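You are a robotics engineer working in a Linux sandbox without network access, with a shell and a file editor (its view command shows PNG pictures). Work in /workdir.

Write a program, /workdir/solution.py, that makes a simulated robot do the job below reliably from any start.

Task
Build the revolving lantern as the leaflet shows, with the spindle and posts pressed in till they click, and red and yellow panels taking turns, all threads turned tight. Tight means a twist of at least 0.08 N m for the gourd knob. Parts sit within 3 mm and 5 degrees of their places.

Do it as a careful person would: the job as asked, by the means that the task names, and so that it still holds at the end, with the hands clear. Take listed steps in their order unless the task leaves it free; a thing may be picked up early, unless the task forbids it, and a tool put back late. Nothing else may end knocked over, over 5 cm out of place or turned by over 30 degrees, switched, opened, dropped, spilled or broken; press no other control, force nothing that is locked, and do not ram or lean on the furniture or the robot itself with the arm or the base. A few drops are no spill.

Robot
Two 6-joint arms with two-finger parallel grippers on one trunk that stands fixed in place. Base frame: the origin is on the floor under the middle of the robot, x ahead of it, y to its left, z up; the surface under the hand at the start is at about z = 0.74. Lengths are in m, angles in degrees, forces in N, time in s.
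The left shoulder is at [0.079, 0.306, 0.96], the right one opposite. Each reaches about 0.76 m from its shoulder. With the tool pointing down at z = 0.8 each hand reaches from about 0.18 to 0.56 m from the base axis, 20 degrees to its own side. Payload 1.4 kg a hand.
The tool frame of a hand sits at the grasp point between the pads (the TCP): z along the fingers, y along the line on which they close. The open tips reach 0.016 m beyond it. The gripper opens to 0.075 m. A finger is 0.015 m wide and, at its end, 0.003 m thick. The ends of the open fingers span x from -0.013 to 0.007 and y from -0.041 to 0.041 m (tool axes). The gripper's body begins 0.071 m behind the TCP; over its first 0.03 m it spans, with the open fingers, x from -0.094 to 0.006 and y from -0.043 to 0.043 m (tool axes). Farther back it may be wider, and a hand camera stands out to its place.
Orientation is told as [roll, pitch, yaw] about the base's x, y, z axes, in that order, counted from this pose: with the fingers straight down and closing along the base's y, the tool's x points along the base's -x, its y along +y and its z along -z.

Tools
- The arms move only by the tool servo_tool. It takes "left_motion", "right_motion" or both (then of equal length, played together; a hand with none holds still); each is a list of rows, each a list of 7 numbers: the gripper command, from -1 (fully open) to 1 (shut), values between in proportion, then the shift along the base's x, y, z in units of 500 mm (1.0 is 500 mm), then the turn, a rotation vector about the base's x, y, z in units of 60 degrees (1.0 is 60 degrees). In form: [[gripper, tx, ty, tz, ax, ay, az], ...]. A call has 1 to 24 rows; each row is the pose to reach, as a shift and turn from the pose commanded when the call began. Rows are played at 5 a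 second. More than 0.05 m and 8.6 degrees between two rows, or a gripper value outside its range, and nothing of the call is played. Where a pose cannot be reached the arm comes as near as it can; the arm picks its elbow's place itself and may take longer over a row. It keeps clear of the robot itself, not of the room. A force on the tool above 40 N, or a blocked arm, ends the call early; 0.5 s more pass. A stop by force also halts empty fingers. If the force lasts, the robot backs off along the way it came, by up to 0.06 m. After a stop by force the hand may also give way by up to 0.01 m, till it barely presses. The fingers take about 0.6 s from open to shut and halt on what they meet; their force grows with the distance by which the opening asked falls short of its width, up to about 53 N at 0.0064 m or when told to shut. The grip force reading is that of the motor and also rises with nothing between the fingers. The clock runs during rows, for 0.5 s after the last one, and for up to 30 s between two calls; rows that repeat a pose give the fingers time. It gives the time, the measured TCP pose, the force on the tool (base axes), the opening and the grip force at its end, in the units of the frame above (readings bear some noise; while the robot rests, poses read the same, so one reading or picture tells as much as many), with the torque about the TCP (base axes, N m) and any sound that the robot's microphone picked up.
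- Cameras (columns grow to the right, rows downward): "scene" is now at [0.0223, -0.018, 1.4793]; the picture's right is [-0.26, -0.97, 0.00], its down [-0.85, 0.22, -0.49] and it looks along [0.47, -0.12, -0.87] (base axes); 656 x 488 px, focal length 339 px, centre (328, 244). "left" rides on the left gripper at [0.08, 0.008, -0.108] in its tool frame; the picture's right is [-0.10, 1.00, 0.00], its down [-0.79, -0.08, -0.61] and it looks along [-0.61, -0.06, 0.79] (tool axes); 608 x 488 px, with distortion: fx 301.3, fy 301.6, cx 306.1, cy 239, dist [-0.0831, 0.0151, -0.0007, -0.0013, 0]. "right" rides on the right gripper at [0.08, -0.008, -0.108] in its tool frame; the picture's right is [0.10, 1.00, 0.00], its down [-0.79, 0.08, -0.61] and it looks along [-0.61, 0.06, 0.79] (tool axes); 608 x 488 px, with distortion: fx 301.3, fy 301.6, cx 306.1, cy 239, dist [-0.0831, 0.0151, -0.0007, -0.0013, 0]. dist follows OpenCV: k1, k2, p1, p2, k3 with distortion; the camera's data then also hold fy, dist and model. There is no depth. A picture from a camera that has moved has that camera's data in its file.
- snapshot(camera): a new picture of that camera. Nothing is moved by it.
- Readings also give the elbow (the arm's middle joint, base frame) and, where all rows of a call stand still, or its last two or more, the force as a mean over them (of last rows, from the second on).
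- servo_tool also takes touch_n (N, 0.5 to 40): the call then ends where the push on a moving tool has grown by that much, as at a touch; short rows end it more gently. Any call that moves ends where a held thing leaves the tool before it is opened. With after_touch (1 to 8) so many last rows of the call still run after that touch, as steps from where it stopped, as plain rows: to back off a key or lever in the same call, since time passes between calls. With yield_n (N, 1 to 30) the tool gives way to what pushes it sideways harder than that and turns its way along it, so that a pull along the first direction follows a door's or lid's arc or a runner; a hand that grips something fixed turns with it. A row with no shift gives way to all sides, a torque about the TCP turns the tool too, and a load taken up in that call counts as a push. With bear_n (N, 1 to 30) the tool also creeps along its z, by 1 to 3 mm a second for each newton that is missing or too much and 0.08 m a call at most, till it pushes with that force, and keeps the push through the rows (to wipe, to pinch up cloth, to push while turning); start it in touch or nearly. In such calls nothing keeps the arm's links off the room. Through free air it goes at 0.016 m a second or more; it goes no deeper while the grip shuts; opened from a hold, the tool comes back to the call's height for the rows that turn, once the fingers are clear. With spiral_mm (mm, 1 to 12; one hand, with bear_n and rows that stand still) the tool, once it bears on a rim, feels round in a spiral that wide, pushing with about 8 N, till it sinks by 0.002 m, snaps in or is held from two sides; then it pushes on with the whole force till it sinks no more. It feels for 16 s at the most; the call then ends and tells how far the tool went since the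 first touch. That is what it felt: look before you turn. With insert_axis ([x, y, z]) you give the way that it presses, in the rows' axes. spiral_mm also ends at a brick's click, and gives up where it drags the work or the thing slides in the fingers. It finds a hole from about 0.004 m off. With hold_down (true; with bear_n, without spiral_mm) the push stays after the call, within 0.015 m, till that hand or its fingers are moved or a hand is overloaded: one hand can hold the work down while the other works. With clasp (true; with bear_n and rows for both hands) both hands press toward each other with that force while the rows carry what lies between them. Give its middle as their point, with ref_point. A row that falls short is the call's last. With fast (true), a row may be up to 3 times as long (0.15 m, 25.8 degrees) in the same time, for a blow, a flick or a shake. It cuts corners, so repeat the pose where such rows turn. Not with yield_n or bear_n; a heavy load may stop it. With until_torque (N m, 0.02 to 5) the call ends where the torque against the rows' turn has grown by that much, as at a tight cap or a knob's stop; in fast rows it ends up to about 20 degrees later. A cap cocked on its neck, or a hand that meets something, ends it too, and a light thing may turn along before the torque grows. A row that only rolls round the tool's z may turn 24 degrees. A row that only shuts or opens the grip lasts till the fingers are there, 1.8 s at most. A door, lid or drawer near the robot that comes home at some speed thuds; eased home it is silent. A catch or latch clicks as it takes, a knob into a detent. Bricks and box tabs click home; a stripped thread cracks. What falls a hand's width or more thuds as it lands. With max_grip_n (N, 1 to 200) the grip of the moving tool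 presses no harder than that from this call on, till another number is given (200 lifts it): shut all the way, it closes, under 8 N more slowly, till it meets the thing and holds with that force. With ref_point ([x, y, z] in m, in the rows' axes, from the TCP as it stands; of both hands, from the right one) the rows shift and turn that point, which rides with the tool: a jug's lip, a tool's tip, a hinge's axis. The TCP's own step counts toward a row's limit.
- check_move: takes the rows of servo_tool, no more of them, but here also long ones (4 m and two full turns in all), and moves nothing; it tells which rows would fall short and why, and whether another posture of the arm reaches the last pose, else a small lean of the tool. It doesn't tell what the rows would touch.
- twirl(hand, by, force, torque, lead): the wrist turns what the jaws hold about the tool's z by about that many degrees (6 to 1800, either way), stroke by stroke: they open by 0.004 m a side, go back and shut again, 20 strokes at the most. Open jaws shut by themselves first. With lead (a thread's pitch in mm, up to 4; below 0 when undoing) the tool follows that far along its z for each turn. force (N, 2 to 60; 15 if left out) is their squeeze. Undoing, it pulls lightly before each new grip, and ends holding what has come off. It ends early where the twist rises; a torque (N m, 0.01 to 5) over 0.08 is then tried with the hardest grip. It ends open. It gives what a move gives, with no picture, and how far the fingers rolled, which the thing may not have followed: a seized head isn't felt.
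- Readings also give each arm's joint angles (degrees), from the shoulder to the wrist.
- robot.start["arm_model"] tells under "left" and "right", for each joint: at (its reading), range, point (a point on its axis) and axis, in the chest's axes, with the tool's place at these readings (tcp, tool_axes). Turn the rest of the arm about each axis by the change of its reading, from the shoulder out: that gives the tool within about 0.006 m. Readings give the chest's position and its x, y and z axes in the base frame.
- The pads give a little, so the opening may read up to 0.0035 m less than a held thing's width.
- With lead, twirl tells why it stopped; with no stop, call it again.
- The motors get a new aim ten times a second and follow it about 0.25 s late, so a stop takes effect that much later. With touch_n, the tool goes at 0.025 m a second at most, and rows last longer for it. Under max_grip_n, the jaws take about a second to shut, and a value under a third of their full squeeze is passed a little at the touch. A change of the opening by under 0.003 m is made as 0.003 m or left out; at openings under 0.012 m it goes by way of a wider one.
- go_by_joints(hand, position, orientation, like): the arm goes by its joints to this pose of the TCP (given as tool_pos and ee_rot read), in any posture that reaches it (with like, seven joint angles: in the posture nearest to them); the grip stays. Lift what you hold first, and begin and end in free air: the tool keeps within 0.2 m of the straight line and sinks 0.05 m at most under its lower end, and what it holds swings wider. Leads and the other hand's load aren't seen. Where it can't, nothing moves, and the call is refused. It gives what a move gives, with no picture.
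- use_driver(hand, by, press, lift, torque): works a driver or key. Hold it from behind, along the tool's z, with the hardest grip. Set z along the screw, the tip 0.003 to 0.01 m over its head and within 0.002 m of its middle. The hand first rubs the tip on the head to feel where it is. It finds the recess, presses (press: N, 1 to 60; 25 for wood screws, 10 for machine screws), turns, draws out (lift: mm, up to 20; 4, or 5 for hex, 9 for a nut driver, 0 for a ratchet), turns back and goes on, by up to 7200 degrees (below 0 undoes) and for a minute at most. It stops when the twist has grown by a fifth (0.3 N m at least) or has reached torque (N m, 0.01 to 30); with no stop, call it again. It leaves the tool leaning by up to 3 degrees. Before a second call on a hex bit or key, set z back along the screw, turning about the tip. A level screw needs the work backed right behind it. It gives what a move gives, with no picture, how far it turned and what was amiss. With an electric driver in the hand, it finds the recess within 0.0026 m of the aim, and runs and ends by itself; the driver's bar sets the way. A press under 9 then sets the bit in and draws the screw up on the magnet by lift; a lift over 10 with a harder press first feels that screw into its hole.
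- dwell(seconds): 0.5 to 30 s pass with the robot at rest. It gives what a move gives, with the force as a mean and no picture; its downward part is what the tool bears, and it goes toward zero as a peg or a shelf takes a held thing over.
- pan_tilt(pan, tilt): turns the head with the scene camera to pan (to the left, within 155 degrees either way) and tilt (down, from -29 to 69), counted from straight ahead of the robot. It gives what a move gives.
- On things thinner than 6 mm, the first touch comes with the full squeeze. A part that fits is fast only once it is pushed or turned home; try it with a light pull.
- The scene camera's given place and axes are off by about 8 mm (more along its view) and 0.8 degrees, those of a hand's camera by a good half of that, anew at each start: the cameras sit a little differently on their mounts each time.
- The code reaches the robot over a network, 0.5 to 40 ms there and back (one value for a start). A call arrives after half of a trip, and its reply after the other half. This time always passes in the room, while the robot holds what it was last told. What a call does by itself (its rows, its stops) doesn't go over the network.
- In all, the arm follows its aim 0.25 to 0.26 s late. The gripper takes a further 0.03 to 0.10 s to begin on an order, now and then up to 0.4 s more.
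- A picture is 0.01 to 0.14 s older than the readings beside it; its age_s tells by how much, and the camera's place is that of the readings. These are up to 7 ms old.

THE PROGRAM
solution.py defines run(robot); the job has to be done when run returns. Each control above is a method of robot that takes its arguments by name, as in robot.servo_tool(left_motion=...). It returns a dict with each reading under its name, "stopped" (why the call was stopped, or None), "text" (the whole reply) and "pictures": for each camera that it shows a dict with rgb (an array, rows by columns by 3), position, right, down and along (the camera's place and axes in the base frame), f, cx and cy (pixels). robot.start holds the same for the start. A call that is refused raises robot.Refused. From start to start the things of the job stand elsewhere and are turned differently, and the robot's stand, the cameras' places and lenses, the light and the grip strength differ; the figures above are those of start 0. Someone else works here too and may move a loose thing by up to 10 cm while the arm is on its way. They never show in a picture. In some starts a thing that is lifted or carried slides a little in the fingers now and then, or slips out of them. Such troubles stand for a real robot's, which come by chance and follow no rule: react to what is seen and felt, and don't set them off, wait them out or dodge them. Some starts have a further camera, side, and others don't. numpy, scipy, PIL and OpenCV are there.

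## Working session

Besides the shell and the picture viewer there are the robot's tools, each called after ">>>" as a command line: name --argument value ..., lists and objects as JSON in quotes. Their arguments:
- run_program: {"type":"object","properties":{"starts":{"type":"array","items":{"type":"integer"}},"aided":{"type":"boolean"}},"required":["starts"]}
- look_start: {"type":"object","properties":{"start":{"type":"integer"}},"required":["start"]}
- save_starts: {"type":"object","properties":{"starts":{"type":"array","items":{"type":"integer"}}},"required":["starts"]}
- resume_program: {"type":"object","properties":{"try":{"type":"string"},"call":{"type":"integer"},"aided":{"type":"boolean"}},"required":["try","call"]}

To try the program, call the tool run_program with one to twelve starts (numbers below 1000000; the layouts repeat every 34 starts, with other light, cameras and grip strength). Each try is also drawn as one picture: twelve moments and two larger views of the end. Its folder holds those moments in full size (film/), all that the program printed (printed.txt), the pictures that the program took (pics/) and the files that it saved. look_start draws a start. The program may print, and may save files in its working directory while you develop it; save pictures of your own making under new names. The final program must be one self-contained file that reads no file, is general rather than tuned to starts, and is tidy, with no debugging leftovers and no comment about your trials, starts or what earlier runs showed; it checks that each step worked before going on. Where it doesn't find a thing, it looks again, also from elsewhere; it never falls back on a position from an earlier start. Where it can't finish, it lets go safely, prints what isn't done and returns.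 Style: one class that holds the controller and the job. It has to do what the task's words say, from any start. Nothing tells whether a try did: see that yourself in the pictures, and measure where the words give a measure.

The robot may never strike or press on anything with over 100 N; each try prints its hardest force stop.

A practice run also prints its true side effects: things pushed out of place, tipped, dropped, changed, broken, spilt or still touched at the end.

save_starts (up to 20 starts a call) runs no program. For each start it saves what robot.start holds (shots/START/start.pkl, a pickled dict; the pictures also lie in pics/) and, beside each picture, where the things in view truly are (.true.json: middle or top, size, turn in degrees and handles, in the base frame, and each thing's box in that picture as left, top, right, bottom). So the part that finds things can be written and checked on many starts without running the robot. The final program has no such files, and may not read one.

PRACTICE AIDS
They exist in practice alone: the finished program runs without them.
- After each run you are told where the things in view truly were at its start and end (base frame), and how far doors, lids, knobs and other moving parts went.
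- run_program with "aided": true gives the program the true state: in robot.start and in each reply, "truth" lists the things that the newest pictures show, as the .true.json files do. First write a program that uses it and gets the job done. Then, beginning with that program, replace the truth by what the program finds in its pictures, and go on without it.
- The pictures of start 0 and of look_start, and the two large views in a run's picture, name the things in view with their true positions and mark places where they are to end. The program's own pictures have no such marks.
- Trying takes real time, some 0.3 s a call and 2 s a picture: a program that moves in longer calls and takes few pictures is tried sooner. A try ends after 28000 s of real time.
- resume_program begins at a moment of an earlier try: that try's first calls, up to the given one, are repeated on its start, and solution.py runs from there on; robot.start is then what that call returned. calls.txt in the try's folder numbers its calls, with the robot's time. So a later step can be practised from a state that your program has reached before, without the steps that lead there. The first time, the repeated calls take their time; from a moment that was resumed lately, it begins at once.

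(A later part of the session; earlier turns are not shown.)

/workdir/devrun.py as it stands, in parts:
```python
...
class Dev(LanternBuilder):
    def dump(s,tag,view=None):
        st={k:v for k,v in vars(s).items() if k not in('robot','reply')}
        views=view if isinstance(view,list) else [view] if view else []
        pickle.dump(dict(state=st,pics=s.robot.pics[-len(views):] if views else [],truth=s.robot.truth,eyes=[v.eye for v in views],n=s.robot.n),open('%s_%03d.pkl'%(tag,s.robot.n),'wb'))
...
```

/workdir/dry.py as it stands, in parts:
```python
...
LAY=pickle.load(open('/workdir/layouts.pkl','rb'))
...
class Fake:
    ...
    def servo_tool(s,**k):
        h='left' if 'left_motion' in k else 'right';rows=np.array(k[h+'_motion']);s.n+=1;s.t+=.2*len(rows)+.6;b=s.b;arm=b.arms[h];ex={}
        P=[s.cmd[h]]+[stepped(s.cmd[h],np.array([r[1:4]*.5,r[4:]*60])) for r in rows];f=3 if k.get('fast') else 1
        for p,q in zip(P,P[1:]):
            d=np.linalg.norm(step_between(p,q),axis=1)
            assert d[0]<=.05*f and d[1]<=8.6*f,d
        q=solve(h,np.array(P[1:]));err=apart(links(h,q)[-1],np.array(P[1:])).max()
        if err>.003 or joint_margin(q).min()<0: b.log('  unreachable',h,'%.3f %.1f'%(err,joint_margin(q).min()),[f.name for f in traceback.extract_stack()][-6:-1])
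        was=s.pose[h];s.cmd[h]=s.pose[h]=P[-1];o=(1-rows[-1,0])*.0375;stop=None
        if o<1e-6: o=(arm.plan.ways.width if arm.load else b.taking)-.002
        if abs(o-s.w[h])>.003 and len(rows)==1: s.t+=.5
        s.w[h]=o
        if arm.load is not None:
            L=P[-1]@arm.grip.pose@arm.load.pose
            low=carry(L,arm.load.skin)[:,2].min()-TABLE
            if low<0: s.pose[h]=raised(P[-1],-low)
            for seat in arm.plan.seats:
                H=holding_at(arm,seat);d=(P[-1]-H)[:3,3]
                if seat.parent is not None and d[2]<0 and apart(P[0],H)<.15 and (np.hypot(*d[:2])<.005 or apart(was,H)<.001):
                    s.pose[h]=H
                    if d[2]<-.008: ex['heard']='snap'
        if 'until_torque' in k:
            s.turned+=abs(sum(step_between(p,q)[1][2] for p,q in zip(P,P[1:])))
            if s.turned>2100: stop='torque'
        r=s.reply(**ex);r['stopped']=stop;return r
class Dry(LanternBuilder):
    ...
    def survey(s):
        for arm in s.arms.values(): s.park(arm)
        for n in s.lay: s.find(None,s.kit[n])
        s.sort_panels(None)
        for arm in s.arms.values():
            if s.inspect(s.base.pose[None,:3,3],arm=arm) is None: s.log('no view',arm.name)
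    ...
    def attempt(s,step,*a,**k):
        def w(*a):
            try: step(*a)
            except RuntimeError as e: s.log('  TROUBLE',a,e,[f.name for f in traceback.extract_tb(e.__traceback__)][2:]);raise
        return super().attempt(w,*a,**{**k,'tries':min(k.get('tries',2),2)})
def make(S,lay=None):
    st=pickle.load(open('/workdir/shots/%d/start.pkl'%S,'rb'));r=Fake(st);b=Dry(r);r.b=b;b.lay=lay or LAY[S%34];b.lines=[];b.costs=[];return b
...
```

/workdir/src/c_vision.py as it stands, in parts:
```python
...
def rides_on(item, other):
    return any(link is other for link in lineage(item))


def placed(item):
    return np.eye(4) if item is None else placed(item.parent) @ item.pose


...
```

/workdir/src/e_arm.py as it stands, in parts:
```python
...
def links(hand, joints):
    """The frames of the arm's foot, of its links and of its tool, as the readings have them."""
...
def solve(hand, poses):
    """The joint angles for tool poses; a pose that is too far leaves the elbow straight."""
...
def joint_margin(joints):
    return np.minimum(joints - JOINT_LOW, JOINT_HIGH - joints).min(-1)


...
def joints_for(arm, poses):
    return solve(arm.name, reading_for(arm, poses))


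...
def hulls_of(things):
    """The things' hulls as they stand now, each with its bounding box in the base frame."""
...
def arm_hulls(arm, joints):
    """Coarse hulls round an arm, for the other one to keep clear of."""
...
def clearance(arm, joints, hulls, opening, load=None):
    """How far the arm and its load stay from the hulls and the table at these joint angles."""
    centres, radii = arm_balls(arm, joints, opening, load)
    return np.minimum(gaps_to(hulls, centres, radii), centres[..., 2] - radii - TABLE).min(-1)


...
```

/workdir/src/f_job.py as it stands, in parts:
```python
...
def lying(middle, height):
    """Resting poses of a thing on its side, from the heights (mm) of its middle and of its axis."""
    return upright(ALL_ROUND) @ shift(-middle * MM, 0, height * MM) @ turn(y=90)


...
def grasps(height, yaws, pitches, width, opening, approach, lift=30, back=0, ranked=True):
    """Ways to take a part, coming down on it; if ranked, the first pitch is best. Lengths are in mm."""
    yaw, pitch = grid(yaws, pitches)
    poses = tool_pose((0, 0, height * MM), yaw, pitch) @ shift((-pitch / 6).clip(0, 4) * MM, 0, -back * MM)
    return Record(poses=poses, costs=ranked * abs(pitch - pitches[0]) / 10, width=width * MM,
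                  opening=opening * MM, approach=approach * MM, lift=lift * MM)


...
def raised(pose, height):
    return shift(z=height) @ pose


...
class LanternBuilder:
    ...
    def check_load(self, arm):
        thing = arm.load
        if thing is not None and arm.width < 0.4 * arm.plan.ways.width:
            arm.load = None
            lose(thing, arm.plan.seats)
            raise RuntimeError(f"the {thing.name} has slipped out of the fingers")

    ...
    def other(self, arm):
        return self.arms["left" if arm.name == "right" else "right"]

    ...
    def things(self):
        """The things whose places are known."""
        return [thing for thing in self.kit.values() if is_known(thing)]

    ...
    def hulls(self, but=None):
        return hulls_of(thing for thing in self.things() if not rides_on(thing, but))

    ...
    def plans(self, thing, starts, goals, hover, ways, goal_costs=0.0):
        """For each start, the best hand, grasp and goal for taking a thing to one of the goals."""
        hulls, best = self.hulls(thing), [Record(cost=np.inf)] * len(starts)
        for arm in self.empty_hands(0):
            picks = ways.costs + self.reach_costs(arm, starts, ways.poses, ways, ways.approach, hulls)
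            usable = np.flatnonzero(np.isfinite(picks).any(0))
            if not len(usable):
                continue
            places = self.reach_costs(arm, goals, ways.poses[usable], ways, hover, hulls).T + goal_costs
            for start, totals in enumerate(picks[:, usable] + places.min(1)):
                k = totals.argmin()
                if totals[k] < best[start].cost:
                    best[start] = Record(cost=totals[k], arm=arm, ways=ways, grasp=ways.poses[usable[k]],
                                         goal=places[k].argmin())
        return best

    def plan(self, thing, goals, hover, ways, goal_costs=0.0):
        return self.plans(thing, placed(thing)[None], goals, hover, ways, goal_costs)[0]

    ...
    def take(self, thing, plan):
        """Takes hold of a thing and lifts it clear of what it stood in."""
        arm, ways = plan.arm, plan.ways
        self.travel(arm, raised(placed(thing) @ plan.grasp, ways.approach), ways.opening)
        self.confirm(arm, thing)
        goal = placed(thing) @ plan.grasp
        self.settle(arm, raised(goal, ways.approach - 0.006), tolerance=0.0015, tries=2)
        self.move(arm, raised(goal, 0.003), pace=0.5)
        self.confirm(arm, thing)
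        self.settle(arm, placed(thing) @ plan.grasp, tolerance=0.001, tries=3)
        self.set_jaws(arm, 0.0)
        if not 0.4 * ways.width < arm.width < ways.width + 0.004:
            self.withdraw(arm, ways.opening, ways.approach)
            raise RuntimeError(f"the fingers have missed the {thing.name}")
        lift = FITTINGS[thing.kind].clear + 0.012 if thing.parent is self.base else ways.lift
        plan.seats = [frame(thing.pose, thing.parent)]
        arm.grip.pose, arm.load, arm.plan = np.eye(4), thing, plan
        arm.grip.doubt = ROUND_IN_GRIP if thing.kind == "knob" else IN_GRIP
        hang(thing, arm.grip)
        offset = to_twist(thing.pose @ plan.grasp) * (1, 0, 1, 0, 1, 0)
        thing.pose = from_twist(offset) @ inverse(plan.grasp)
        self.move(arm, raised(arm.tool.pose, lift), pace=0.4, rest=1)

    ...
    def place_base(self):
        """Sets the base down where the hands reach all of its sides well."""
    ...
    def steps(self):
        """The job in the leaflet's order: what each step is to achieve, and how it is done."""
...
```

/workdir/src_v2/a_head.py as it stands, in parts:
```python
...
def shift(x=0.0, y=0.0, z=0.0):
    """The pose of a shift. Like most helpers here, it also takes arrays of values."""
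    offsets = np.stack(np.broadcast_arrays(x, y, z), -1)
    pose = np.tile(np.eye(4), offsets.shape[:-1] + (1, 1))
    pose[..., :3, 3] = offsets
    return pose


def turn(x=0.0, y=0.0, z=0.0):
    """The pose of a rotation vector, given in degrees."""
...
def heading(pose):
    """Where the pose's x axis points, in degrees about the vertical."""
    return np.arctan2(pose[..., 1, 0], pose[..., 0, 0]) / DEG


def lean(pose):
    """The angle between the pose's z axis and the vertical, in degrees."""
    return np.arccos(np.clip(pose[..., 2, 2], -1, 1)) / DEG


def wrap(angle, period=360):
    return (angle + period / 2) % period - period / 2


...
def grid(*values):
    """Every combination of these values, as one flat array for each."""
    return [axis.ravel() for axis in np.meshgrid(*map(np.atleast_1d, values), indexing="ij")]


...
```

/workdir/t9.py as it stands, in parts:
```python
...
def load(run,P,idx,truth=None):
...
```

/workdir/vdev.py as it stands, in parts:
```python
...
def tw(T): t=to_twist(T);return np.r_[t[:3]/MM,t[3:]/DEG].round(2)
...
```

```bash
cd /workdir; grep -h " g0 " runs/01[1-8]*/log.txt | grep -o " w[-0-9.]*" | sort | uniq -c | sort -k2.2n | awk '{printf "%s:%s ",$2,$1}'; echo; grep -h " g0 " runs/00[4-9]*/log.txt runs/010*/log.txt 2>/dev/null | grep -o " w[-0-9.]*" | sort | uniq -c | sort -k2.2n | awk '{printf "%s:%s ",$2,$1}'; grep -h -i "left the\|leaves\|slip" runs/*/log.txt runs/*/printed.txt | head -5
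```

```text
w2.4:1 w23.6:4 w27.2:4 w28.8:7 w16.0:9 w54.8:11 w3.2:13 w2.0:64 w17.2:72 
w23.2:4 w10.4:6 w10.0:20 w3.6:23 
```

```bash
cd /workdir; export OMP_NUM_THREADS=1; python3 - <<'EOF'
p='src/f_job.py';s=open(p).read()
s=s.replace("0.4 * arm.plan.ways.width","0.3 * arm.plan.ways.width").replace("0.4 * ways.width","0.3 * ways.width")
s=s.replace('''        hulls, best = self.hulls(thing), [Record(cost=np.inf)] * len(starts)
''','''        hulls, best = self.hulls(thing), [Record(cost=np.inf)] * len(starts)
        hover = max(hover, ways.approach)
''')
open(p,'w').write(s)
s=open('dry.py').read()
s=s.replace("b.taking)-.002","b.taking)-.001")
open('dry.py','w').write(s)
EOF
python3 dry.py "[5]" v
```

```text
5 The lantern is built. sim 563 cpu 7 calls 318 base [320. -60. -18.] ba:r0 ri:r7 pa1:r4 pa3:r4 kn:r5
    take base right 0.3 t17
    take spindle left 1.5 t29
    take ring right 7.4 t60
    take rotor right 0.7 t87
    take post 1 left 1.1 t112
    take post 2 left 0.7 t140
    take post 3 left 0.7 t161
    take post 4 left 0.8 t184
    take post 5 left 0.9 t210
    take post 6 left 2.5 t236
    take panel 1 right 4.1 t263
    take panel 2 right 1.3 t295
    take panel 5 right 1.8 t321
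    take panel 3 right 4.2 t346
    take panel 4 right 1.8 t371
    take panel 6 right 1.3 t397
    take crown left 1.8 t422
    take knob right 4.9 t451
```

```bash
cd /workdir; export OMP_NUM_THREADS=1; python3 - <<'EOF'
from vdev import *
L=pickle.load(open('layouts.pkl','rb'))
for S in L:
    p=L[S]['knob'][0]
    if lean(p)<45: print(S,end=' ');L[S]['knob']=(shift(*p[:2,3],TABLE)@lying(16,14)[S*7%24],True,0)
    if lean(L[S]['rotor'][0])>45: print('rotor',S)
pickle.dump(L,open('layouts.pkl','wb'))
EOF
(python3 dry.py "range(0,17)" > d0.txt 2>&1 &) ; python3 dry.py "range(17,34)" > d1.txt 2>&1; sleep 20; cat d0.txt d1.txt | cut -c1-200
```

```text
1 2 3 5 11 12 17 19 26 30 0 The lantern is built. sim 574 cpu 7 calls 326 base [310. -70. -18.] ba:r1 ri:r8 pa3:r4 kn:r5 kn:r4
      unreachable right 0.000 -108.9 ['enter', 'watch', 'watch', 'travel', 'servo']
1 Not done: the job has stopped before the rotor is fitted; the later st sim 166 cpu 5 calls 86 base [320. -60. -18.] kn:r9 kn:r3 ba:r0 ri:r8
      TROUBLE ('rotor',) the right hand finds no free way ['enter', 'travel']
2 The lantern is built. sim 585 cpu 8 calls 330 base [320. -60.  42.] ba:r0 ri:r7 pa1:r4 kn:r4 kn:r5
      TROUBLE () no hand can bring the knob to its place ['stand_knob', 'prepare']
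3 The lantern is built. sim 562 cpu 6 calls 317 base [305. -63. -14.] ri:r7 pa1:r4 kn:r6 kn:r4
4 Not done: the job has stopped before the spindle is fitted; the later  sim 39 cpu 3 calls 16 base [ 428. -115.    8.] kn:r4 ba:r1 ba:r1
      TROUBLE ('spindle',) the right hand finds no free way ['place_base', 'relocate', 'take', 'take', 'travel']
5 The lantern is built. sim 601 cpu 7 calls 339 base [320. -60. -18.] ba:r0 ri:r7 pa1:r4 pa3:r4 kn:r8 kn:r4 kn:r5
6 The lantern is built. sim 605 cpu 7 calls 340 base [310. -70. -16.] ba:r0 ri:r7 pa1:r4 kn:r7 kn:r3 kn:r4
      unreachable right 0.000 -108.3 ['enter', 'watch', 'watch', 'travel', 'servo']
      no watcher for crown
7 The lantern is built. sim 607 cpu 8 calls 339 base [320. -60. -18.] ba:r0 ri:r8 pa1:r4 pa3:r4 kn:r7 kn:r3 kn:r5
8 The lantern is built. sim 594 cpu 7 calls 338 base [310. -60. -17.] ba:r0 ri:r7 pa3:r4 kn:r7 kn:r3 kn:r5
9 The lantern is built. sim 582 cpu 7 calls 327 base [300. -70. -14.] ba:r1 ri:r7 pa1:r4 kn:r5 kn:r4
10 The lantern is built. sim 579 cpu 6 calls 327 base [310. -50. -15.] ba:r1 ri:r7 pa1:r6 pa3:r4 kn:r5 kn:r5
11 The lantern is built. sim 582 cpu 7 calls 329 base [320. -60. -18.] ba:r0 ri:r8 pa1:r4 pa3:r4 kn:r7 kn:r5
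12 Not done: the job has stopped before post 4 is pressed in; the later s sim 220 cpu 6 calls 128 base [ 300. -110.  -22.] ba:r2 ri:r7
      TROUBLE ('post 4', np.int64(180)) the right hand finds no free way ['enter', 'watch', 'watch', 'travel']
13 The lantern is built. sim 584 cpu 7 calls 328 base [310. -50. -18.] ba:r0 ri:r7 pa3:r5 kn:r4 kn:r5
14 The lantern is built. sim 584 cpu 7 calls 329 base [320. -60. -18.] ba:r1 ri:r9 pa1:r4 pa3:r4 kn:r4 kn:r5
15 The lantern is built. sim 592 cpu 7 calls 329 base [300. -70. -16.] ba:r0 ri:r8 kn:r4 kn:r4
      unreachable right 0.000 -107.3 ['enter', 'watch', 'watch', 'travel', 'servo']
16 The lantern is built. sim 592 cpu 8 calls 337 base [320. -60. -18.] ba:r1 ri:r7 pa1:r4 pa3:r4 kn:r9 kn:r3 kn:r5
17 The lantern is built. sim 626 cpu 8 calls 350 base [300. -50.  47.] ba:r1 ri:r15 ri:r7 pa6:r4 kn:r7 kn:r3 kn:r5
18 The lantern is built. sim 594 cpu 8 calls 338 base [300. -40. -13.] ba:r0 ri:r7 pa1:r4 pa3:r4 kn:r7 kn:r3 kn:r5
19 Not done: the job has stopped before post 5 is pressed in; the later s sim 237 cpu 9 calls 141 base [ 300. -110.  -24.] ba:r2 ri:r7
      TROUBLE ('post 5', np.int64(240)) the right hand finds no free way ['enter', 'watch', 'watch', 'travel']
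      TROUBLE (namespace(name='left', tool=namespace(pose=array([[-0.696, -0.707,  0.123,  0.2  ],
       [-0.696,  0.707,  0.123,  0.53 ],
       [-0.174,  0.   , -0.985,  1.   ],
       [ 0.  
20 The lantern is built. sim 603 cpu 8 calls 341 base [310. -60. -17.] ba:r0 ri:r7 pa3:r4 kn:r6 kn:r3 kn:r5
      TROUBLE () no hand can bring the knob to its place ['stand_knob', 'prepare']
21 The lantern is built. sim 638 cpu 8 calls 351 base [300. -40. -13.] kn:r7 kn:r3 ba:l0 ri:r16 ri:r7 pa1:r4 pa3:r4 kn:r5
22 The lantern is built. sim 581 cpu 7 calls 329 base [310. -60. -17.] ba:r1 ri:r7 pa3:r4 kn:r3 kn:r5
23 The lantern is built. sim 601 cpu 7 calls 339 base [320. -60. -18.] ba:r0 ri:r12 ri:r7 pa3:r4 kn:r4 kn:r5
24 Not done: the job has stopped before the ring is fitted; the later ste sim 69 cpu 1 calls 34 base [310. -60. -17.] ba:r0
      TROUBLE ('ring',) no hand can bring the ring to its place ['fetch', 'prepare']
25 The lantern is built. sim 594 cpu 7 calls 338 base [300. -40. -14.] ba:r0 ri:r7 pa3:r5 kn:r8 kn:r3 kn:r5
26 Not done: the job has stopped before red panel 1 is fitted; the later  sim 288 cpu 4 calls 171 base [320. -60. -18.] ba:r1 ri:r15 ri:r7
      TROUBLE ('panel 1', np.int64(30)) no hand can bring the panel 1 to its place ['fetch', 'prepare']
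27 The lantern is built. sim 606 cpu 7 calls 339 base [320. -60. -18.] ba:r0 ri:r7 pa1:r4 pa3:r4 kn:r9 kn:r3 kn:r5
28 The lantern is built. sim 606 cpu 8 calls 340 base [320. -60. -19.] ba:r0 ri:r7 pa3:r5 kn:r8 kn:r4 kn:r5
29 The lantern is built. sim 606 cpu 7 calls 340 base [310. -60. -15.] ba:r1 ri:r8 pa1:r4 kn:r7 kn:r3 kn:r5
30 Not done: the job has stopped before the ring is fitted; the later ste sim 67 cpu 1 calls 34 base [300. -40. -12.] ba:l1
      TROUBLE ('ring',) no hand can bring the ring to its place ['fetch', 'prepare']
31 Not done: the job has stopped before red panel 1 is fitted; the later  sim 268 cpu 4 calls 160 base [320. -60. -19.] ba:r1 ri:r8
      TROUBLE ('panel 1', np.int64(30)) no hand can bring the panel 1 to its place ['fetch', 'prepare']
32 The lantern is built. sim 606 cpu 7 calls 340 base [300. -70.  46.] kn:r8 kn:r3 ba:l0 ri:r8 pa6:r4 kn:r4
      unreachable right 0.000 -107.0 ['enter', 'watch', 'watch', 'travel', 'servo']
33 The lantern is built. sim 590 cpu 8 calls 329 base [300. -40.  48.] ba:r1 ri:r7 pa1:r4 pa6:r4 kn:r4 kn:r5
      unreachable right 0.000 -69.9 ['fetch', 'take', 'take', 'travel', 'servo']
```

```bash
cd /workdir; export OMP_NUM_THREADS=1; python3 - <<'EOF'
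from dry import *
for S in LAY:
    L=LAY[S];st=pickle.load(open('shots/%d/start.pkl'%S,'rb'))
    print(S,*['%s %s'%(n[:2]+n[-1],(L[n][0][:2,3]*100).round().astype(int)) for n in ('panel rack','post rack','leaflet','base','ring','knob','rotor','crown')],'%.0f'%heading(L['leaflet'][0]),st['left_tool_pos'][2],st['right_tool_pos'][2])
EOF
```

```text
0 pak [ 51 -43] pok [51 12] let [ 58 -16] bae [ 41 -15] rig [ 41 -63] knb [ 36 -55] ror [ 29 -39] crn [36 17] 0 0.9616 0.9969
1 pak [ 46 -32] pok [47 23] let [ 57 -12] bae [36 -5] rig [ 40 -51] knb [ 21 -15] ror [ 32 -38] crn [29 27] -0 0.96 0.9955
2 pak [ 46 -32] pok [46 23] let [60 -1] bae [36 -5] rig [ 24 -39] knb [ 37 -22] ror [ 23 -25] crn [27 22] -10 0.962 0.9633
3 pak [ 46 -32] pok [47 23] let [55 -2] bae [30 -6] rig [ 39 -49] knb [ 31 -41] ror [ 33 -29] crn [26 27] -3 0.962 1.0
4 pak [ 46 -38] pok [46 18] let [62 -5] bae [ 43 -12] rig [ 42 -57] knb [ 35 -30] ror [ 33 -44] crn [29 23] 3 0.9634 0.9641
5 pak [ 46 -32] pok [46 23] let [62 -9] bae [36 -5] rig [ 35 -51] knb [ 27 -44] ror [ 35 -26] crn [27 25] -1 1.0015 0.996
6 pak [ 46 -38] pok [46 18] let [ 58 -21] bae [39 -8] rig [ 33 -44] knb [ 29 -50] ror [ 33 -29] crn [28 18] 7 0.9617 0.9644
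7 pak [ 46 -32] pok [47 23] let [55 -2] bae [36 -5] rig [ 41 -53] knb [ 36 -31] ror [ 25 -25] crn [26 25] 2 0.9595 1.028
8 pak [ 46 -32] pok [46 23] let [ 63 -16] bae [36 -5] rig [ 26 -49] knb [ 34 -47] ror [ 33 -27] crn [26 24] 1 0.9616 0.9631
9 pak [ 51 -38] pok [51 18] let [61  2] bae [43 -9] rig [ 33 -42] knb [ 62 -30] ror [ 25 -28] crn [33 18] -9 0.9621 0.9995
10 pak [ 51 -27] pok [51 28] let [66 -3] bae [45  0] rig [ 29 -44] knb [ 63 -48] ror [ 34 -32] crn [35 27] -8 0.9675 0.9968
11 pak [ 46 -32] pok [46 23] let [58 -6] bae [36 -5] rig [ 47 -55] knb [ 37 -37] ror [ 28 -26] crn [28 25] 13 1.005 1.0214
12 pak [ 46 -43] pok [47 13] let [60 -8] bae [ 40 -16] rig [ 30 -63] knb [ 37 -32] ror [ 45 -67] crn [26 14] 8 0.9833 0.965
13 pak [ 46 -32] pok [46 23] let [60 -5] bae [36 -5] rig [ 39 -50] knb [ 25 -37] ror [ 30 -24] crn [25 22] 7 0.962 0.9906
14 pak [ 51 -32] pok [52 23] let [67 -4] bae [41 -5] rig [ 59 -15] knb [ 45 -35] ror [ 31 -26] crn [30 21] 4 1.0061 0.9627
15 pak [ 46 -38] pok [46 18] let [ 57 -20] bae [ 37 -11] rig [ 41 -58] knb [ 38 -50] ror [ 27 -33] crn [29 19] 11 0.9625 0.9982
16 pak [ 51 -32] pok [51 23] let [65 -8] bae [41 -4] rig [ 26 -48] knb [ 58 -47] ror [ 31 -31] crn [33 27] 6 0.9627 0.9647
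17 pak [ 51 -32] pok [52 23] let [68  1] bae [41 -5] rig [59 -9] knb [ 38 -37] ror [ 32 -23] crn [34 24] -0 1.0126 1.0208
18 pak [ 51 -27] pok [51 28] let [64 -6] bae [37  2] rig [ 36 -52] knb [ 34 -40] ror [ 33 -23] crn [37 32] -4 0.9641 1.0147
19 pak [ 46 -43] pok [47 13] let [ 60 -10] bae [ 36 -15] rig [ 33 -48] knb [ 35 -55] ror [ 24 -34] crn [32 14] 8 0.9864 1.0192
20 pak [ 46 -32] pok [47 23] let [57  6] bae [38 -4] rig [ 36 -45] knb [ 36 -22] ror [ 26 -25] crn [31 28] -13 0.9636 0.9644
21 pak [ 51 -27] pok [52 29] let [68  2] bae [35  1] rig [ 63 -41] knb [ 35 -18] ror [ 32 -36] crn [36 33] 2 1.0205 0.9641
22 pak [ 51 -32] pok [51 24] let [ 59 -10] bae [41 -5] rig [ 40 -45] knb [ 22 -40] ror [ 36 -26] crn [35 26] 5 0.9608 1.0128
23 pak [ 46 -32] pok [47 23] let [ 58 -14] bae [36 -5] rig [ 56 -42] knb [ 37 -40] ror [ 28 -27] crn [29 24] 1 0.9619 0.9631
24 pak [ 51 -32] pok [51 22] let [ 59 -10] bae [36 -4] rig [ 67 -38] knb [ 41 -43] ror [ 36 -27] crn [34 27] 3 0.9917 0.9635
25 pak [ 51 -27] pok [51 28] let [59  6] bae [38 -1] rig [ 31 -36] knb [ 56 -17] ror [ 35 -23] crn [34 31] 11 0.9619 0.9623
26 pak [ 51 -27] pok [52 27] let [61  9] bae [40 -1] rig [ 60 -47] knb [ 29 -37] ror [ 28 -27] crn [34 30] 12 0.9908 0.9632
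27 pak [ 46 -32] pok [47 23] let [64 -7] bae [36 -5] rig [ 33 -49] knb [ 59 -31] ror [ 27 -27] crn [31 23] -1 0.9687 0.9633
28 pak [ 46 -32] pok [47 24] let [58 -1] bae [38 -3] rig [ 31 -44] knb [ 26 -41] ror [ 28 -25] crn [27 26] 0 0.9618 0.9639
29 pak [ 46 -32] pok [47 23] let [60 -3] bae [41 -6] rig [ 36 -39] knb [ 36 -48] ror [ 29 -26] crn [30 26] -6 1.0073 0.964
30 pak [ 51 -22] pok [51 33] let [63 10] bae [40  6] rig [ 60 -22] knb [ 42 -35] ror [ 33 -24] crn [30 32] -12 1.0182 0.9628
31 pak [ 51 -27] pok [51 28] let [64  1] bae [43  0] rig [ 43 -47] knb [ 29 -47] ror [ 34 -27] crn [35 31] -9 1.0126 1.0213
32 pak [ 46 -38] pok [46 18] let [64 -5] bae [29 -9] rig [ 44 -56] knb [ 54 -14] ror [ 31 -44] crn [27 22] 0 0.9623 0.9643
33 pak [ 51 -27] pok [51 28] let [65 15] bae [38  1] rig [ 38 -40] knb [ 61 -21] ror [ 33 -24] crn [34 31] -10 0.9627 0.9632
```

```bash
cd /workdir; export OMP_NUM_THREADS=1; cat > t27.py <<'EOF'
from dry import *
def upto(S,name):
    b=make(S)
    for aim,*step in b.steps():
        if name in step[1:]: return b,step
        assert b.attempt(*step)
def why(b,arm,pose,ways,height,thing):
    hulls=b.hulls(thing);T=pose@ways.poses
    J=np.array([joints_for(arm,raised(T,r)) for r in(0,height/3,height)])
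    m=joint_margin(J).min(0)
    for k in np.flatnonzero(m>-5):
        rooms={t.name:min(clearance(arm,j[k][None],hulls_of([t]),ways.opening)[0] for j in J) for t in b.things() if t is not thing}
        n=min(rooms,key=rooms.get);w=np.minimum(J[:,k]-JOINT_LOW,JOINT_HIGH-J[:,k]).min(0)
        print('  ',arm.name,k,tw(T[k]@FINGERS_DOWN)[:3].round(),'yaw %.0f'%heading(T[k]@FINGERS_DOWN),'margin %.0f (j%d)'%(m[k],w.argmin()),'room %.1f'%(rooms[n]*1000),n)
if __name__=='__main__':
  for S in(26,30):
    b=make(S);b.survey();b.place_base()
    for k in range(6): t=b.kit['post %d'%(k+1)];t.parent=b.base;t.pose=turn(z=60*k)@FITTINGS['post'].seats[0]
    t=b.kit['panel 1'];print(S,'pick')
    for a in b.arms.values(): why(b,a,placed(t),GRASPS['panel'],.04,t)
    print('place')
    for a in b.arms.values(): why(b,a,placed(b.base)@turn(z=30)@FITTINGS['panel'].seats[0],GRASPS['panel'],.152,t)
EOF
python3 t27.py
```

```text
26 pick
   right 0 [ 506. -170.  859.] yaw 0 margin 47 (j3) room 9.7 post 6
   right 1 [ 507. -170.  860.] yaw 0 margin 35 (j3) room 20.0 panel 2
   right 2 [ 508. -170.  861.] yaw 0 margin 24 (j3) room 20.2 panel 2
   right 3 [ 507. -170.  859.] yaw 0 margin 59 (j3) room -2.0 post 6
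   right 4 [ 507. -170.  858.] yaw 0 margin 66 (j2) room -10.7 post 6
place
   left 5 [395. -40. 883.] yaw -78 margin 2 (j3) room 20.8 post 2
   left 8 [395. -40. 883.] yaw -78 margin 19 (j3) room 18.1 post 2
   left 9 [396. -41. 882.] yaw -78 margin 33 (j3) room 15.0 post 2
   right 0 [397. -47. 883.] yaw 102 margin -1 (j3) room 20.8 post 1
   right 3 [397. -47. 883.] yaw 102 margin 4 (j3) room 18.1 post 1
   right 4 [397. -47. 882.] yaw 102 margin 9 (j3) room 15.0 post 1
30 pick
   right 0 [ 506. -120.  859.] yaw 0 margin 43 (j3) room 14.3 post 6
   right 1 [ 507. -120.  860.] yaw 0 margin 31 (j3) room 20.0 panel 2
   right 2 [ 508. -120.  861.] yaw 0 margin 19 (j3) room 20.2 panel 2
   right 3 [ 507. -120.  859.] yaw 0 margin 55 (j3) room 1.1 post 6
   right 4 [ 507. -120.  858.] yaw 0 margin 69 (j3) room -8.7 post 6
place
   left 5 [373. -13. 883.] yaw -72 margin 15 (j3) room 20.8 post 2
   left 6 [373. -13. 884.] yaw -72 margin 0 (j3) room 18.0 post 1
   left 8 [373. -13. 883.] yaw -72 margin 27 (j3) room 18.1 post 2
   left 9 [373. -13. 882.] yaw -72 margin 39 (j3) room 15.0 post 2
   right 0 [375. -19. 883.] yaw 108 margin -2 (j3) room 20.8 post 1
   right 3 [375. -19. 883.] yaw 108 margin 3 (j3) room 18.1 post 1
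   right 4 [375. -19. 882.] yaw 108 margin 8 (j3) room 15.0 post 1
```

```bash
cd /workdir; export OMP_NUM_THREADS=1; cat > t28.py <<'EOF'
from t27 import *
for S in(24,30,26,21,17,14,23):
    b=make(S);b.survey();b.place_base();t=b.kit['ring'];hulls=b.hulls(t)
    for name,op,rolls,h in(('outside',.075,(-8,0,8),.020),('any',.03,range(-60,61,10),.03)):
      for a in b.arms.values():
        yaw,pitch,roll=grid(np.arange(0,360,6),np.arange(-48,46,4),rolls)
        T=shift(*t.pose[:2,3],TABLE+h)@turn(z=yaw)@turn(x=roll)@turn(y=pitch)@FINGERS_DOWN
        J=solve(a.name,T);m=joint_margin(J);k=np.flatnonzero(m>2)
        if not len(k): continue
        c=np.minimum(clearance(a,J[k],hulls,op),clearance(a,solve(a.name,raised(T[k],.04)),hulls,op))
        o=np.argsort(-np.minimum(c*1000,m[k]))[:3]
        print(S,t.pose[:2,3].round(2),name,a.name,len(k),(c>.002).sum(),[(int(yaw[k[i]]),int(pitch[k[i]]),int(roll[k[i]]),int(m[k[i]]),int(c[i]*1000)) for i in o])
EOF
python3 t28.py
```

```text
24 [ 0.67 -0.38] outside right 214 1 [(42, -48, 0, 12, 3), (54, -48, -8, 9, 1), (48, -48, -8, 22, 1)]
24 [ 0.67 -0.38] any right 2983 202 [(54, -48, -10, 16, 13), (48, -44, -10, 22, 13), (42, -44, -10, 28, 13)]
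30 [ 0.6  -0.22] outside right 979 0 [(66, -40, 8, 19, -1), (78, -28, 0, 10, -2), (72, -36, 0, 27, -2)]
30 [ 0.6  -0.22] any right 4824 9 [(282, 16, 10, 6, 6), (84, -40, 0, 6, 5), (84, -44, 0, 7, 4)]
26 [ 0.6  -0.47] outside right 644 105 [(276, -44, 0, 14, 5), (36, -44, 0, 36, 5), (12, -44, 0, 55, 5)]
26 [ 0.6  -0.47] any right 4295 1554 [(354, -44, 0, 61, 15), (6, -44, 0, 58, 15), (12, -44, 0, 55, 15)]
21 [ 0.63 -0.41] outside right 546 70 [(24, -44, 0, 49, 5), (30, -44, 0, 44, 5), (36, -44, 0, 39, 5)]
21 [ 0.63 -0.41] any right 4065 706 [(30, -44, 0, 44, 15), (36, -44, 0, 39, 15), (42, -44, 0, 32, 15)]
17 [ 0.59 -0.09] outside left 50 15 [(312, -44, 0, 7, 5), (324, -44, 0, 10, 5), (336, -44, 0, 6, 5)]
17 [ 0.59 -0.09] outside right 623 120 [(336, -44, 0, 43, 5), (24, -44, 0, 61, 5), (30, -44, 0, 60, 5)]
17 [ 0.59 -0.09] any left 1910 1590 [(312, -48, 0, 20, 13), (336, -48, 0, 20, 13), (324, -48, 0, 23, 13)]
17 [ 0.59 -0.09] any right 4218 2297 [(336, -44, 0, 43, 15), (6, -44, 0, 59, 15), (0, -44, 0, 57, 15)]
14 [ 0.59 -0.15] outside right 951 134 [(0, -44, 0, 66, 5), (12, -44, 0, 67, 5), (354, -44, 0, 65, 5)]
14 [ 0.59 -0.15] any left 1141 823 [(270, -48, 30, 16, 9), (288, -48, 30, 20, 9), (282, -48, 30, 20, 9)]
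14 [ 0.59 -0.15] any right 4771 1258 [(324, -44, 0, 47, 15), (354, -44, 0, 65, 15), (0, -44, 0, 67, 15)]
23 [ 0.56 -0.42] outside right 1501 80 [(24, -32, 0, 58, 4), (30, -28, 0, 50, 4), (72, 0, 0, 16, 4)]
23 [ 0.56 -0.42] any right 5732 549 [(84, 0, 0, 23, 14), (78, 0, 0, 19, 14), (90, 0, 0, 19, 14)]
```

```bash
cd /workdir; export OMP_NUM_THREADS=1; cat > t28.py <<'EOF'
from t27 import *
for S in(24,30,26,21,17,14,23):
    b=make(S);b.survey();b.place_base();t=b.kit['ring'];hulls=b.hulls(t);a=b.arms['right']
    P=np.arange(-48,46,4);W=grasps(25,np.arange(0,360,7.5),P,8.6,24,40,back=9);yaw,pitch=grid(np.arange(0,360,7.5),P)
    for ang in range(0,360,60):
        T=shift(*t.pose[:2,3],TABLE)@turn(z=ang)@shift(.019)@turn(z=-ang)@W.poses
        J=solve(a.name,T);m=joint_margin(J);k=np.flatnonzero(m>2)
        if not len(k): continue
        c=np.minimum(clearance(a,J[k],hulls,.024),clearance(a,solve(a.name,raised(T[k],.04)),hulls,.024))
        o=np.argsort(-np.minimum(c*1000,m[k]))[:3]
        print(S,t.pose[:2,3].round(2),ang,len(k),(c>.002).sum(),[(int(yaw[k[i]]),int(pitch[k[i]]),int(m[k[i]]),int(c[i]*1000)) for i in o])
    if S==30: break
for S in (24,30,58,64):
  for f in glob.glob('shots/*/pics/000_*.true.json'):
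    if int(f.split('/')[1])%34==S:
        for t in json.load(open(f))['things']:
            if t['name']=='candle ring': print(f,t['centre'],t['yaw'],t['size'])
EOF
python3 t28.py
```

```text
24 [ 0.67 -0.38] 0 38 1 [(37, -48, 8, 11), (30, -44, 12, 1), (30, -48, 22, -5)]
24 [ 0.67 -0.38] 60 50 2 [(45, -48, 4, 11), (37, -44, 12, 2), (37, -48, 22, -3)]
24 [ 0.67 -0.38] 120 75 6 [(45, -44, 15, 10), (45, -48, 22, 5), (232, 40, 5, 5)]
24 [ 0.67 -0.38] 180 87 10 [(45, -44, 18, 14), (37, -40, 23, 11), (37, -36, 13, 10)]
24 [ 0.67 -0.38] 240 66 7 [(30, -40, 22, 14), (37, -44, 20, 14), (45, -48, 11, 11)]
24 [ 0.67 -0.38] 300 44 4 [(37, -48, 12, 11), (30, -44, 16, 9), (30, -48, 25, 3)]
30 [ 0.6  -0.22] 0 168 9 [(75, -44, 14, 12), (75, -40, 10, 14), (75, -48, 18, 10)]
30 [ 0.6  -0.22] 60 181 6 [(82, -48, 5, 11), (75, -44, 24, 4), (75, -40, 21, 4)]
30 [ 0.6  -0.22] 120 253 0 [(82, -20, 4, -2), (82, -24, 10, -5), (292, -32, 8, -6)]
30 [ 0.6  -0.22] 180 332 0 [(0, -20, 39, -4), (0, -24, 48, -7), (0, -32, 62, -7)]
30 [ 0.6  -0.22] 240 284 0 [(82, -24, 10, -2), (75, -28, 23, -3), (82, -20, 6, -3)]
30 [ 0.6  -0.22] 300 201 8 [(67, -28, 16, 8), (67, -24, 8, 8), (75, -32, 9, 7)]
shots/24/pics/000_side.true.json [0.682, -0.39, 0.756] 104.0 [0.056, 0.056, 0.032]
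shots/24/pics/000_scene.true.json [0.682, -0.39, 0.756] 104.0 [0.056, 0.056, 0.032]
shots/24/pics/000_right.true.json [0.682, -0.39, 0.756] 104.0 [0.056, 0.056, 0.032]
shots/24/pics/000_left.true.json [0.682, -0.39, 0.756] 104.0 [0.056, 0.056, 0.032]
shots/1010/pics/000_side.true.json [0.682, -0.39, 0.756] 104.0 [0.056, 0.056, 0.032]
shots/1010/pics/000_scene.true.json [0.682, -0.39, 0.756] 104.0 [0.056, 0.056, 0.032]
shots/1010/pics/000_right.true.json [0.682, -0.39, 0.756] 104.0 [0.056, 0.056, 0.032]
shots/1010/pics/000_left.true.json [0.682, -0.39, 0.756] 104.0 [0.056, 0.056, 0.032]
shots/1016/pics/000_side.true.json [0.603, -0.225, 0.756] -29.0 [0.056, 0.056, 0.032]
shots/1016/pics/000_scene.true.json [0.603, -0.225, 0.756] -29.0 [0.056, 0.056, 0.032]
shots/1016/pics/000_right.true.json [0.603, -0.225, 0.756] -29.0 [0.056, 0.056, 0.032]
shots/1016/pics/000_left.true.json [0.603, -0.225, 0.756] -29.0 [0.056, 0.056, 0.032]
shots/30/pics/000_scene.true.json [0.603, -0.225, 0.756] -29.0 [0.056, 0.056, 0.032]
shots/30/pics/000_right.true.json [0.603, -0.225, 0.756] -29.0 [0.056, 0.056, 0.032]
shots/30/pics/000_left.true.json [0.603, -0.225, 0.756] -29.0 [0.056, 0.056, 0.032]
```

```bash
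cd /workdir; export OMP_NUM_THREADS=1; python3 - <<'EOF'
from vdev import *
L=pickle.load(open('layouts.pkl','rb'))
for S in L:
    tr={}
    for f in glob.glob('shots/%d/pics/000_*.true.json'%S)+[f for f in glob.glob('shots/1???/pics/000_*.true.json') if int(f.split('/')[1])%34==S]:
        for t in json.load(open(f))['things']: tr.setdefault(t['name'],t)
    for n,m in(('base','lantern base'),('ring','candle ring'),('rotor','paper rotor'),('crown','lantern crown')):
        if m not in tr: print(S,n,'?');continue
        p=L[S][n][0];old=heading(p)
        if n=='ring' and L[S][n][2]>0 and S<6: print(S,wrap(old-tr[m]['yaw'],120).round(),end=' ')
        L[S][n]=(shift(*tr[m]['centre'][:2],TABLE)@turn(z=tr[m]['yaw'] if n=='ring' else old),True,1)
    p=L[S]['panel rack'][0];L[S]['post rack']=(shift(p[0,3],p[1,3]+.555,TABLE),True,1)
    if S<3: print(L[S]['post rack'][0][:2,3],tr['lantern spindle']['centre'],[k for k in tr])
pickle.dump(L,open('layouts.pkl','wb'))
EOF
cat > t29.py <<'EOF'
from t27 import *
import vdev
fr=vdev.find_route
def spy(arm,goal,hulls,op):
    r=fr(arm,goal,hulls,op)
    if r is None:
        b=B[0]
        for j in (arm.joints,goal):
            rooms={t.name:clearance(arm,j[None],hulls_of([t]),op,arm.load)[0] for t in b.things() if not rides_on(t,arm.tool)}
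            o=b.other(arm);rooms['arm']=clearance(arm,j[None],arm_hulls(o,o.joints),op,arm.load)[0]
            print('  ',arm.name,j.round(),tw(links(arm.name,j)[-1]@FINGERS_DOWN).round(),[(n,int(rooms[n]*1000)) for n in sorted(rooms,key=rooms.get)[:3]])
    return r
vdev.find_route=spy
B=[0]
for S in eval(sys.argv[1]):
    B[0]=b=make(S);print(S)
    for aim,*step in b.steps():
        if not b.attempt(*step,tries=1): break
EOF
python3 t29.py "1,4,12,19" 2>&1 | cut -c1-200 | uniq
```

```text
0 36.0 [0.51 0.13] [0.515, 0.01, 0.806] ['lantern base', 'candle ring', 'paper rotor', 'red lantern panel', 'yellow lantern panel', 'lantern crown', 'lantern spindle', 'grooved post']
1 26.0 [0.46 0.23] [0.465, 0.11, 0.806] ['lantern base', 'candle ring', 'paper rotor', 'red lantern panel', 'yellow lantern panel', 'lantern crown', 'lantern spindle', 'grooved post']
2 36.0 [0.46 0.23] [0.465, 0.11, 0.806] ['lantern base', 'candle ring', 'paper rotor', 'red lantern panel', 'yellow lantern panel', 'lantern crown', 'lantern spindle', 'grooved post']
3 35.0 4 25.0 5 29.0 1
   right [-17.  13. 122.  39.  90.  -2.] [ 320. -380.  840.   -1.   -5.  -15.] [('base', 30), ('crown', 30), ('post rack', 30)]
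   right [43. 23. 78. 74. 90.  1.] [319. -61. 972.   2.  -5.  42.] [('base', 40), ('crown', 40), ('post rack', 40)]
   right [-17.  13. 122.  39.  90.  -2.] [ 320. -380.  840.   -1.   -5.  -15.] [('base', 30), ('crown', 30), ('post rack', 30)]
   right [43. 23. 78. 74. 90.  1.] [319. -61. 972.   2.  -5.  42.] [('base', 40), ('crown', 40), ('post rack', 40)]
Trouble: the right hand finds no free way.
4
   right [-37.  56.  85.  68. 122. -43.] [ 244. -579.  799.   -6.   42.   14.] [('knob', 16), ('rotor', 19), ('panel 6', 24)]
   right [ 29.  48.  76.  56.  90. -24.] [ 428. -115.  812.    0.   -0.   53.] [('base', 27), ('crown', 40), ('rotor', 40)]
   right [-37.  56.  85.  68. 122. -43.] [ 244. -579.  799.   -6.   42.   14.] [('knob', 16), ('rotor', 19), ('panel 6', 24)]
   right [ 29.  48.  76.  56.  90. -24.] [ 428. -115.  812.    0.   -0.   53.] [('base', 27), ('crown', 40), ('rotor', 40)]
Trouble: the right hand finds no free way.
12
   right [ 79. -25. 129.  70. 112.  76.] [ 118. -133.  953.    0.  -23.    2.] [('trunk', 38), ('base', 40), ('crown', 40)]
   right [131. -23. 135.  69. 122.  91.] [ -12. -142.  930.   11.  -31.   40.] [('trunk', 37), ('base', 40), ('crown', 40)]
   right [ 79. -25. 129.  70. 112.  76.] [ 118. -133.  953.    0.  -23.    2.] [('trunk', 38), ('base', 40), ('crown', 40)]
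   right [131. -23. 135.  69. 122.  91.] [ -12. -142.  930.   11.  -31.   40.] [('trunk', 37), ('base', 40), ('crown', 40)]
Trouble: the right hand finds no free way.
19
   right [133. -20. 133.  68. 122.  92.] [ -21. -138.  930.   11.  -31.   40.] [('trunk', 36), ('base', 40), ('crown', 40)]
   right [ -33.  -11.  130.   69.   60. -106.] [ 247. -365.  915.   19.  -27.   69.] [('base', 40), ('crown', 40), ('rotor', 40)]
   right [133. -20. 133.  68. 122.  92.] [ -21. -138.  930.   11.  -31.   40.] [('trunk', 36), ('base', 40), ('crown', 40)]
   right [ -33.  -11.  130.   69.   60. -106.] [ 247. -365.  915.   19.  -27.   69.] [('base', 40), ('crown', 40), ('rotor', 40)]
Trouble: the right hand finds no free way.
```

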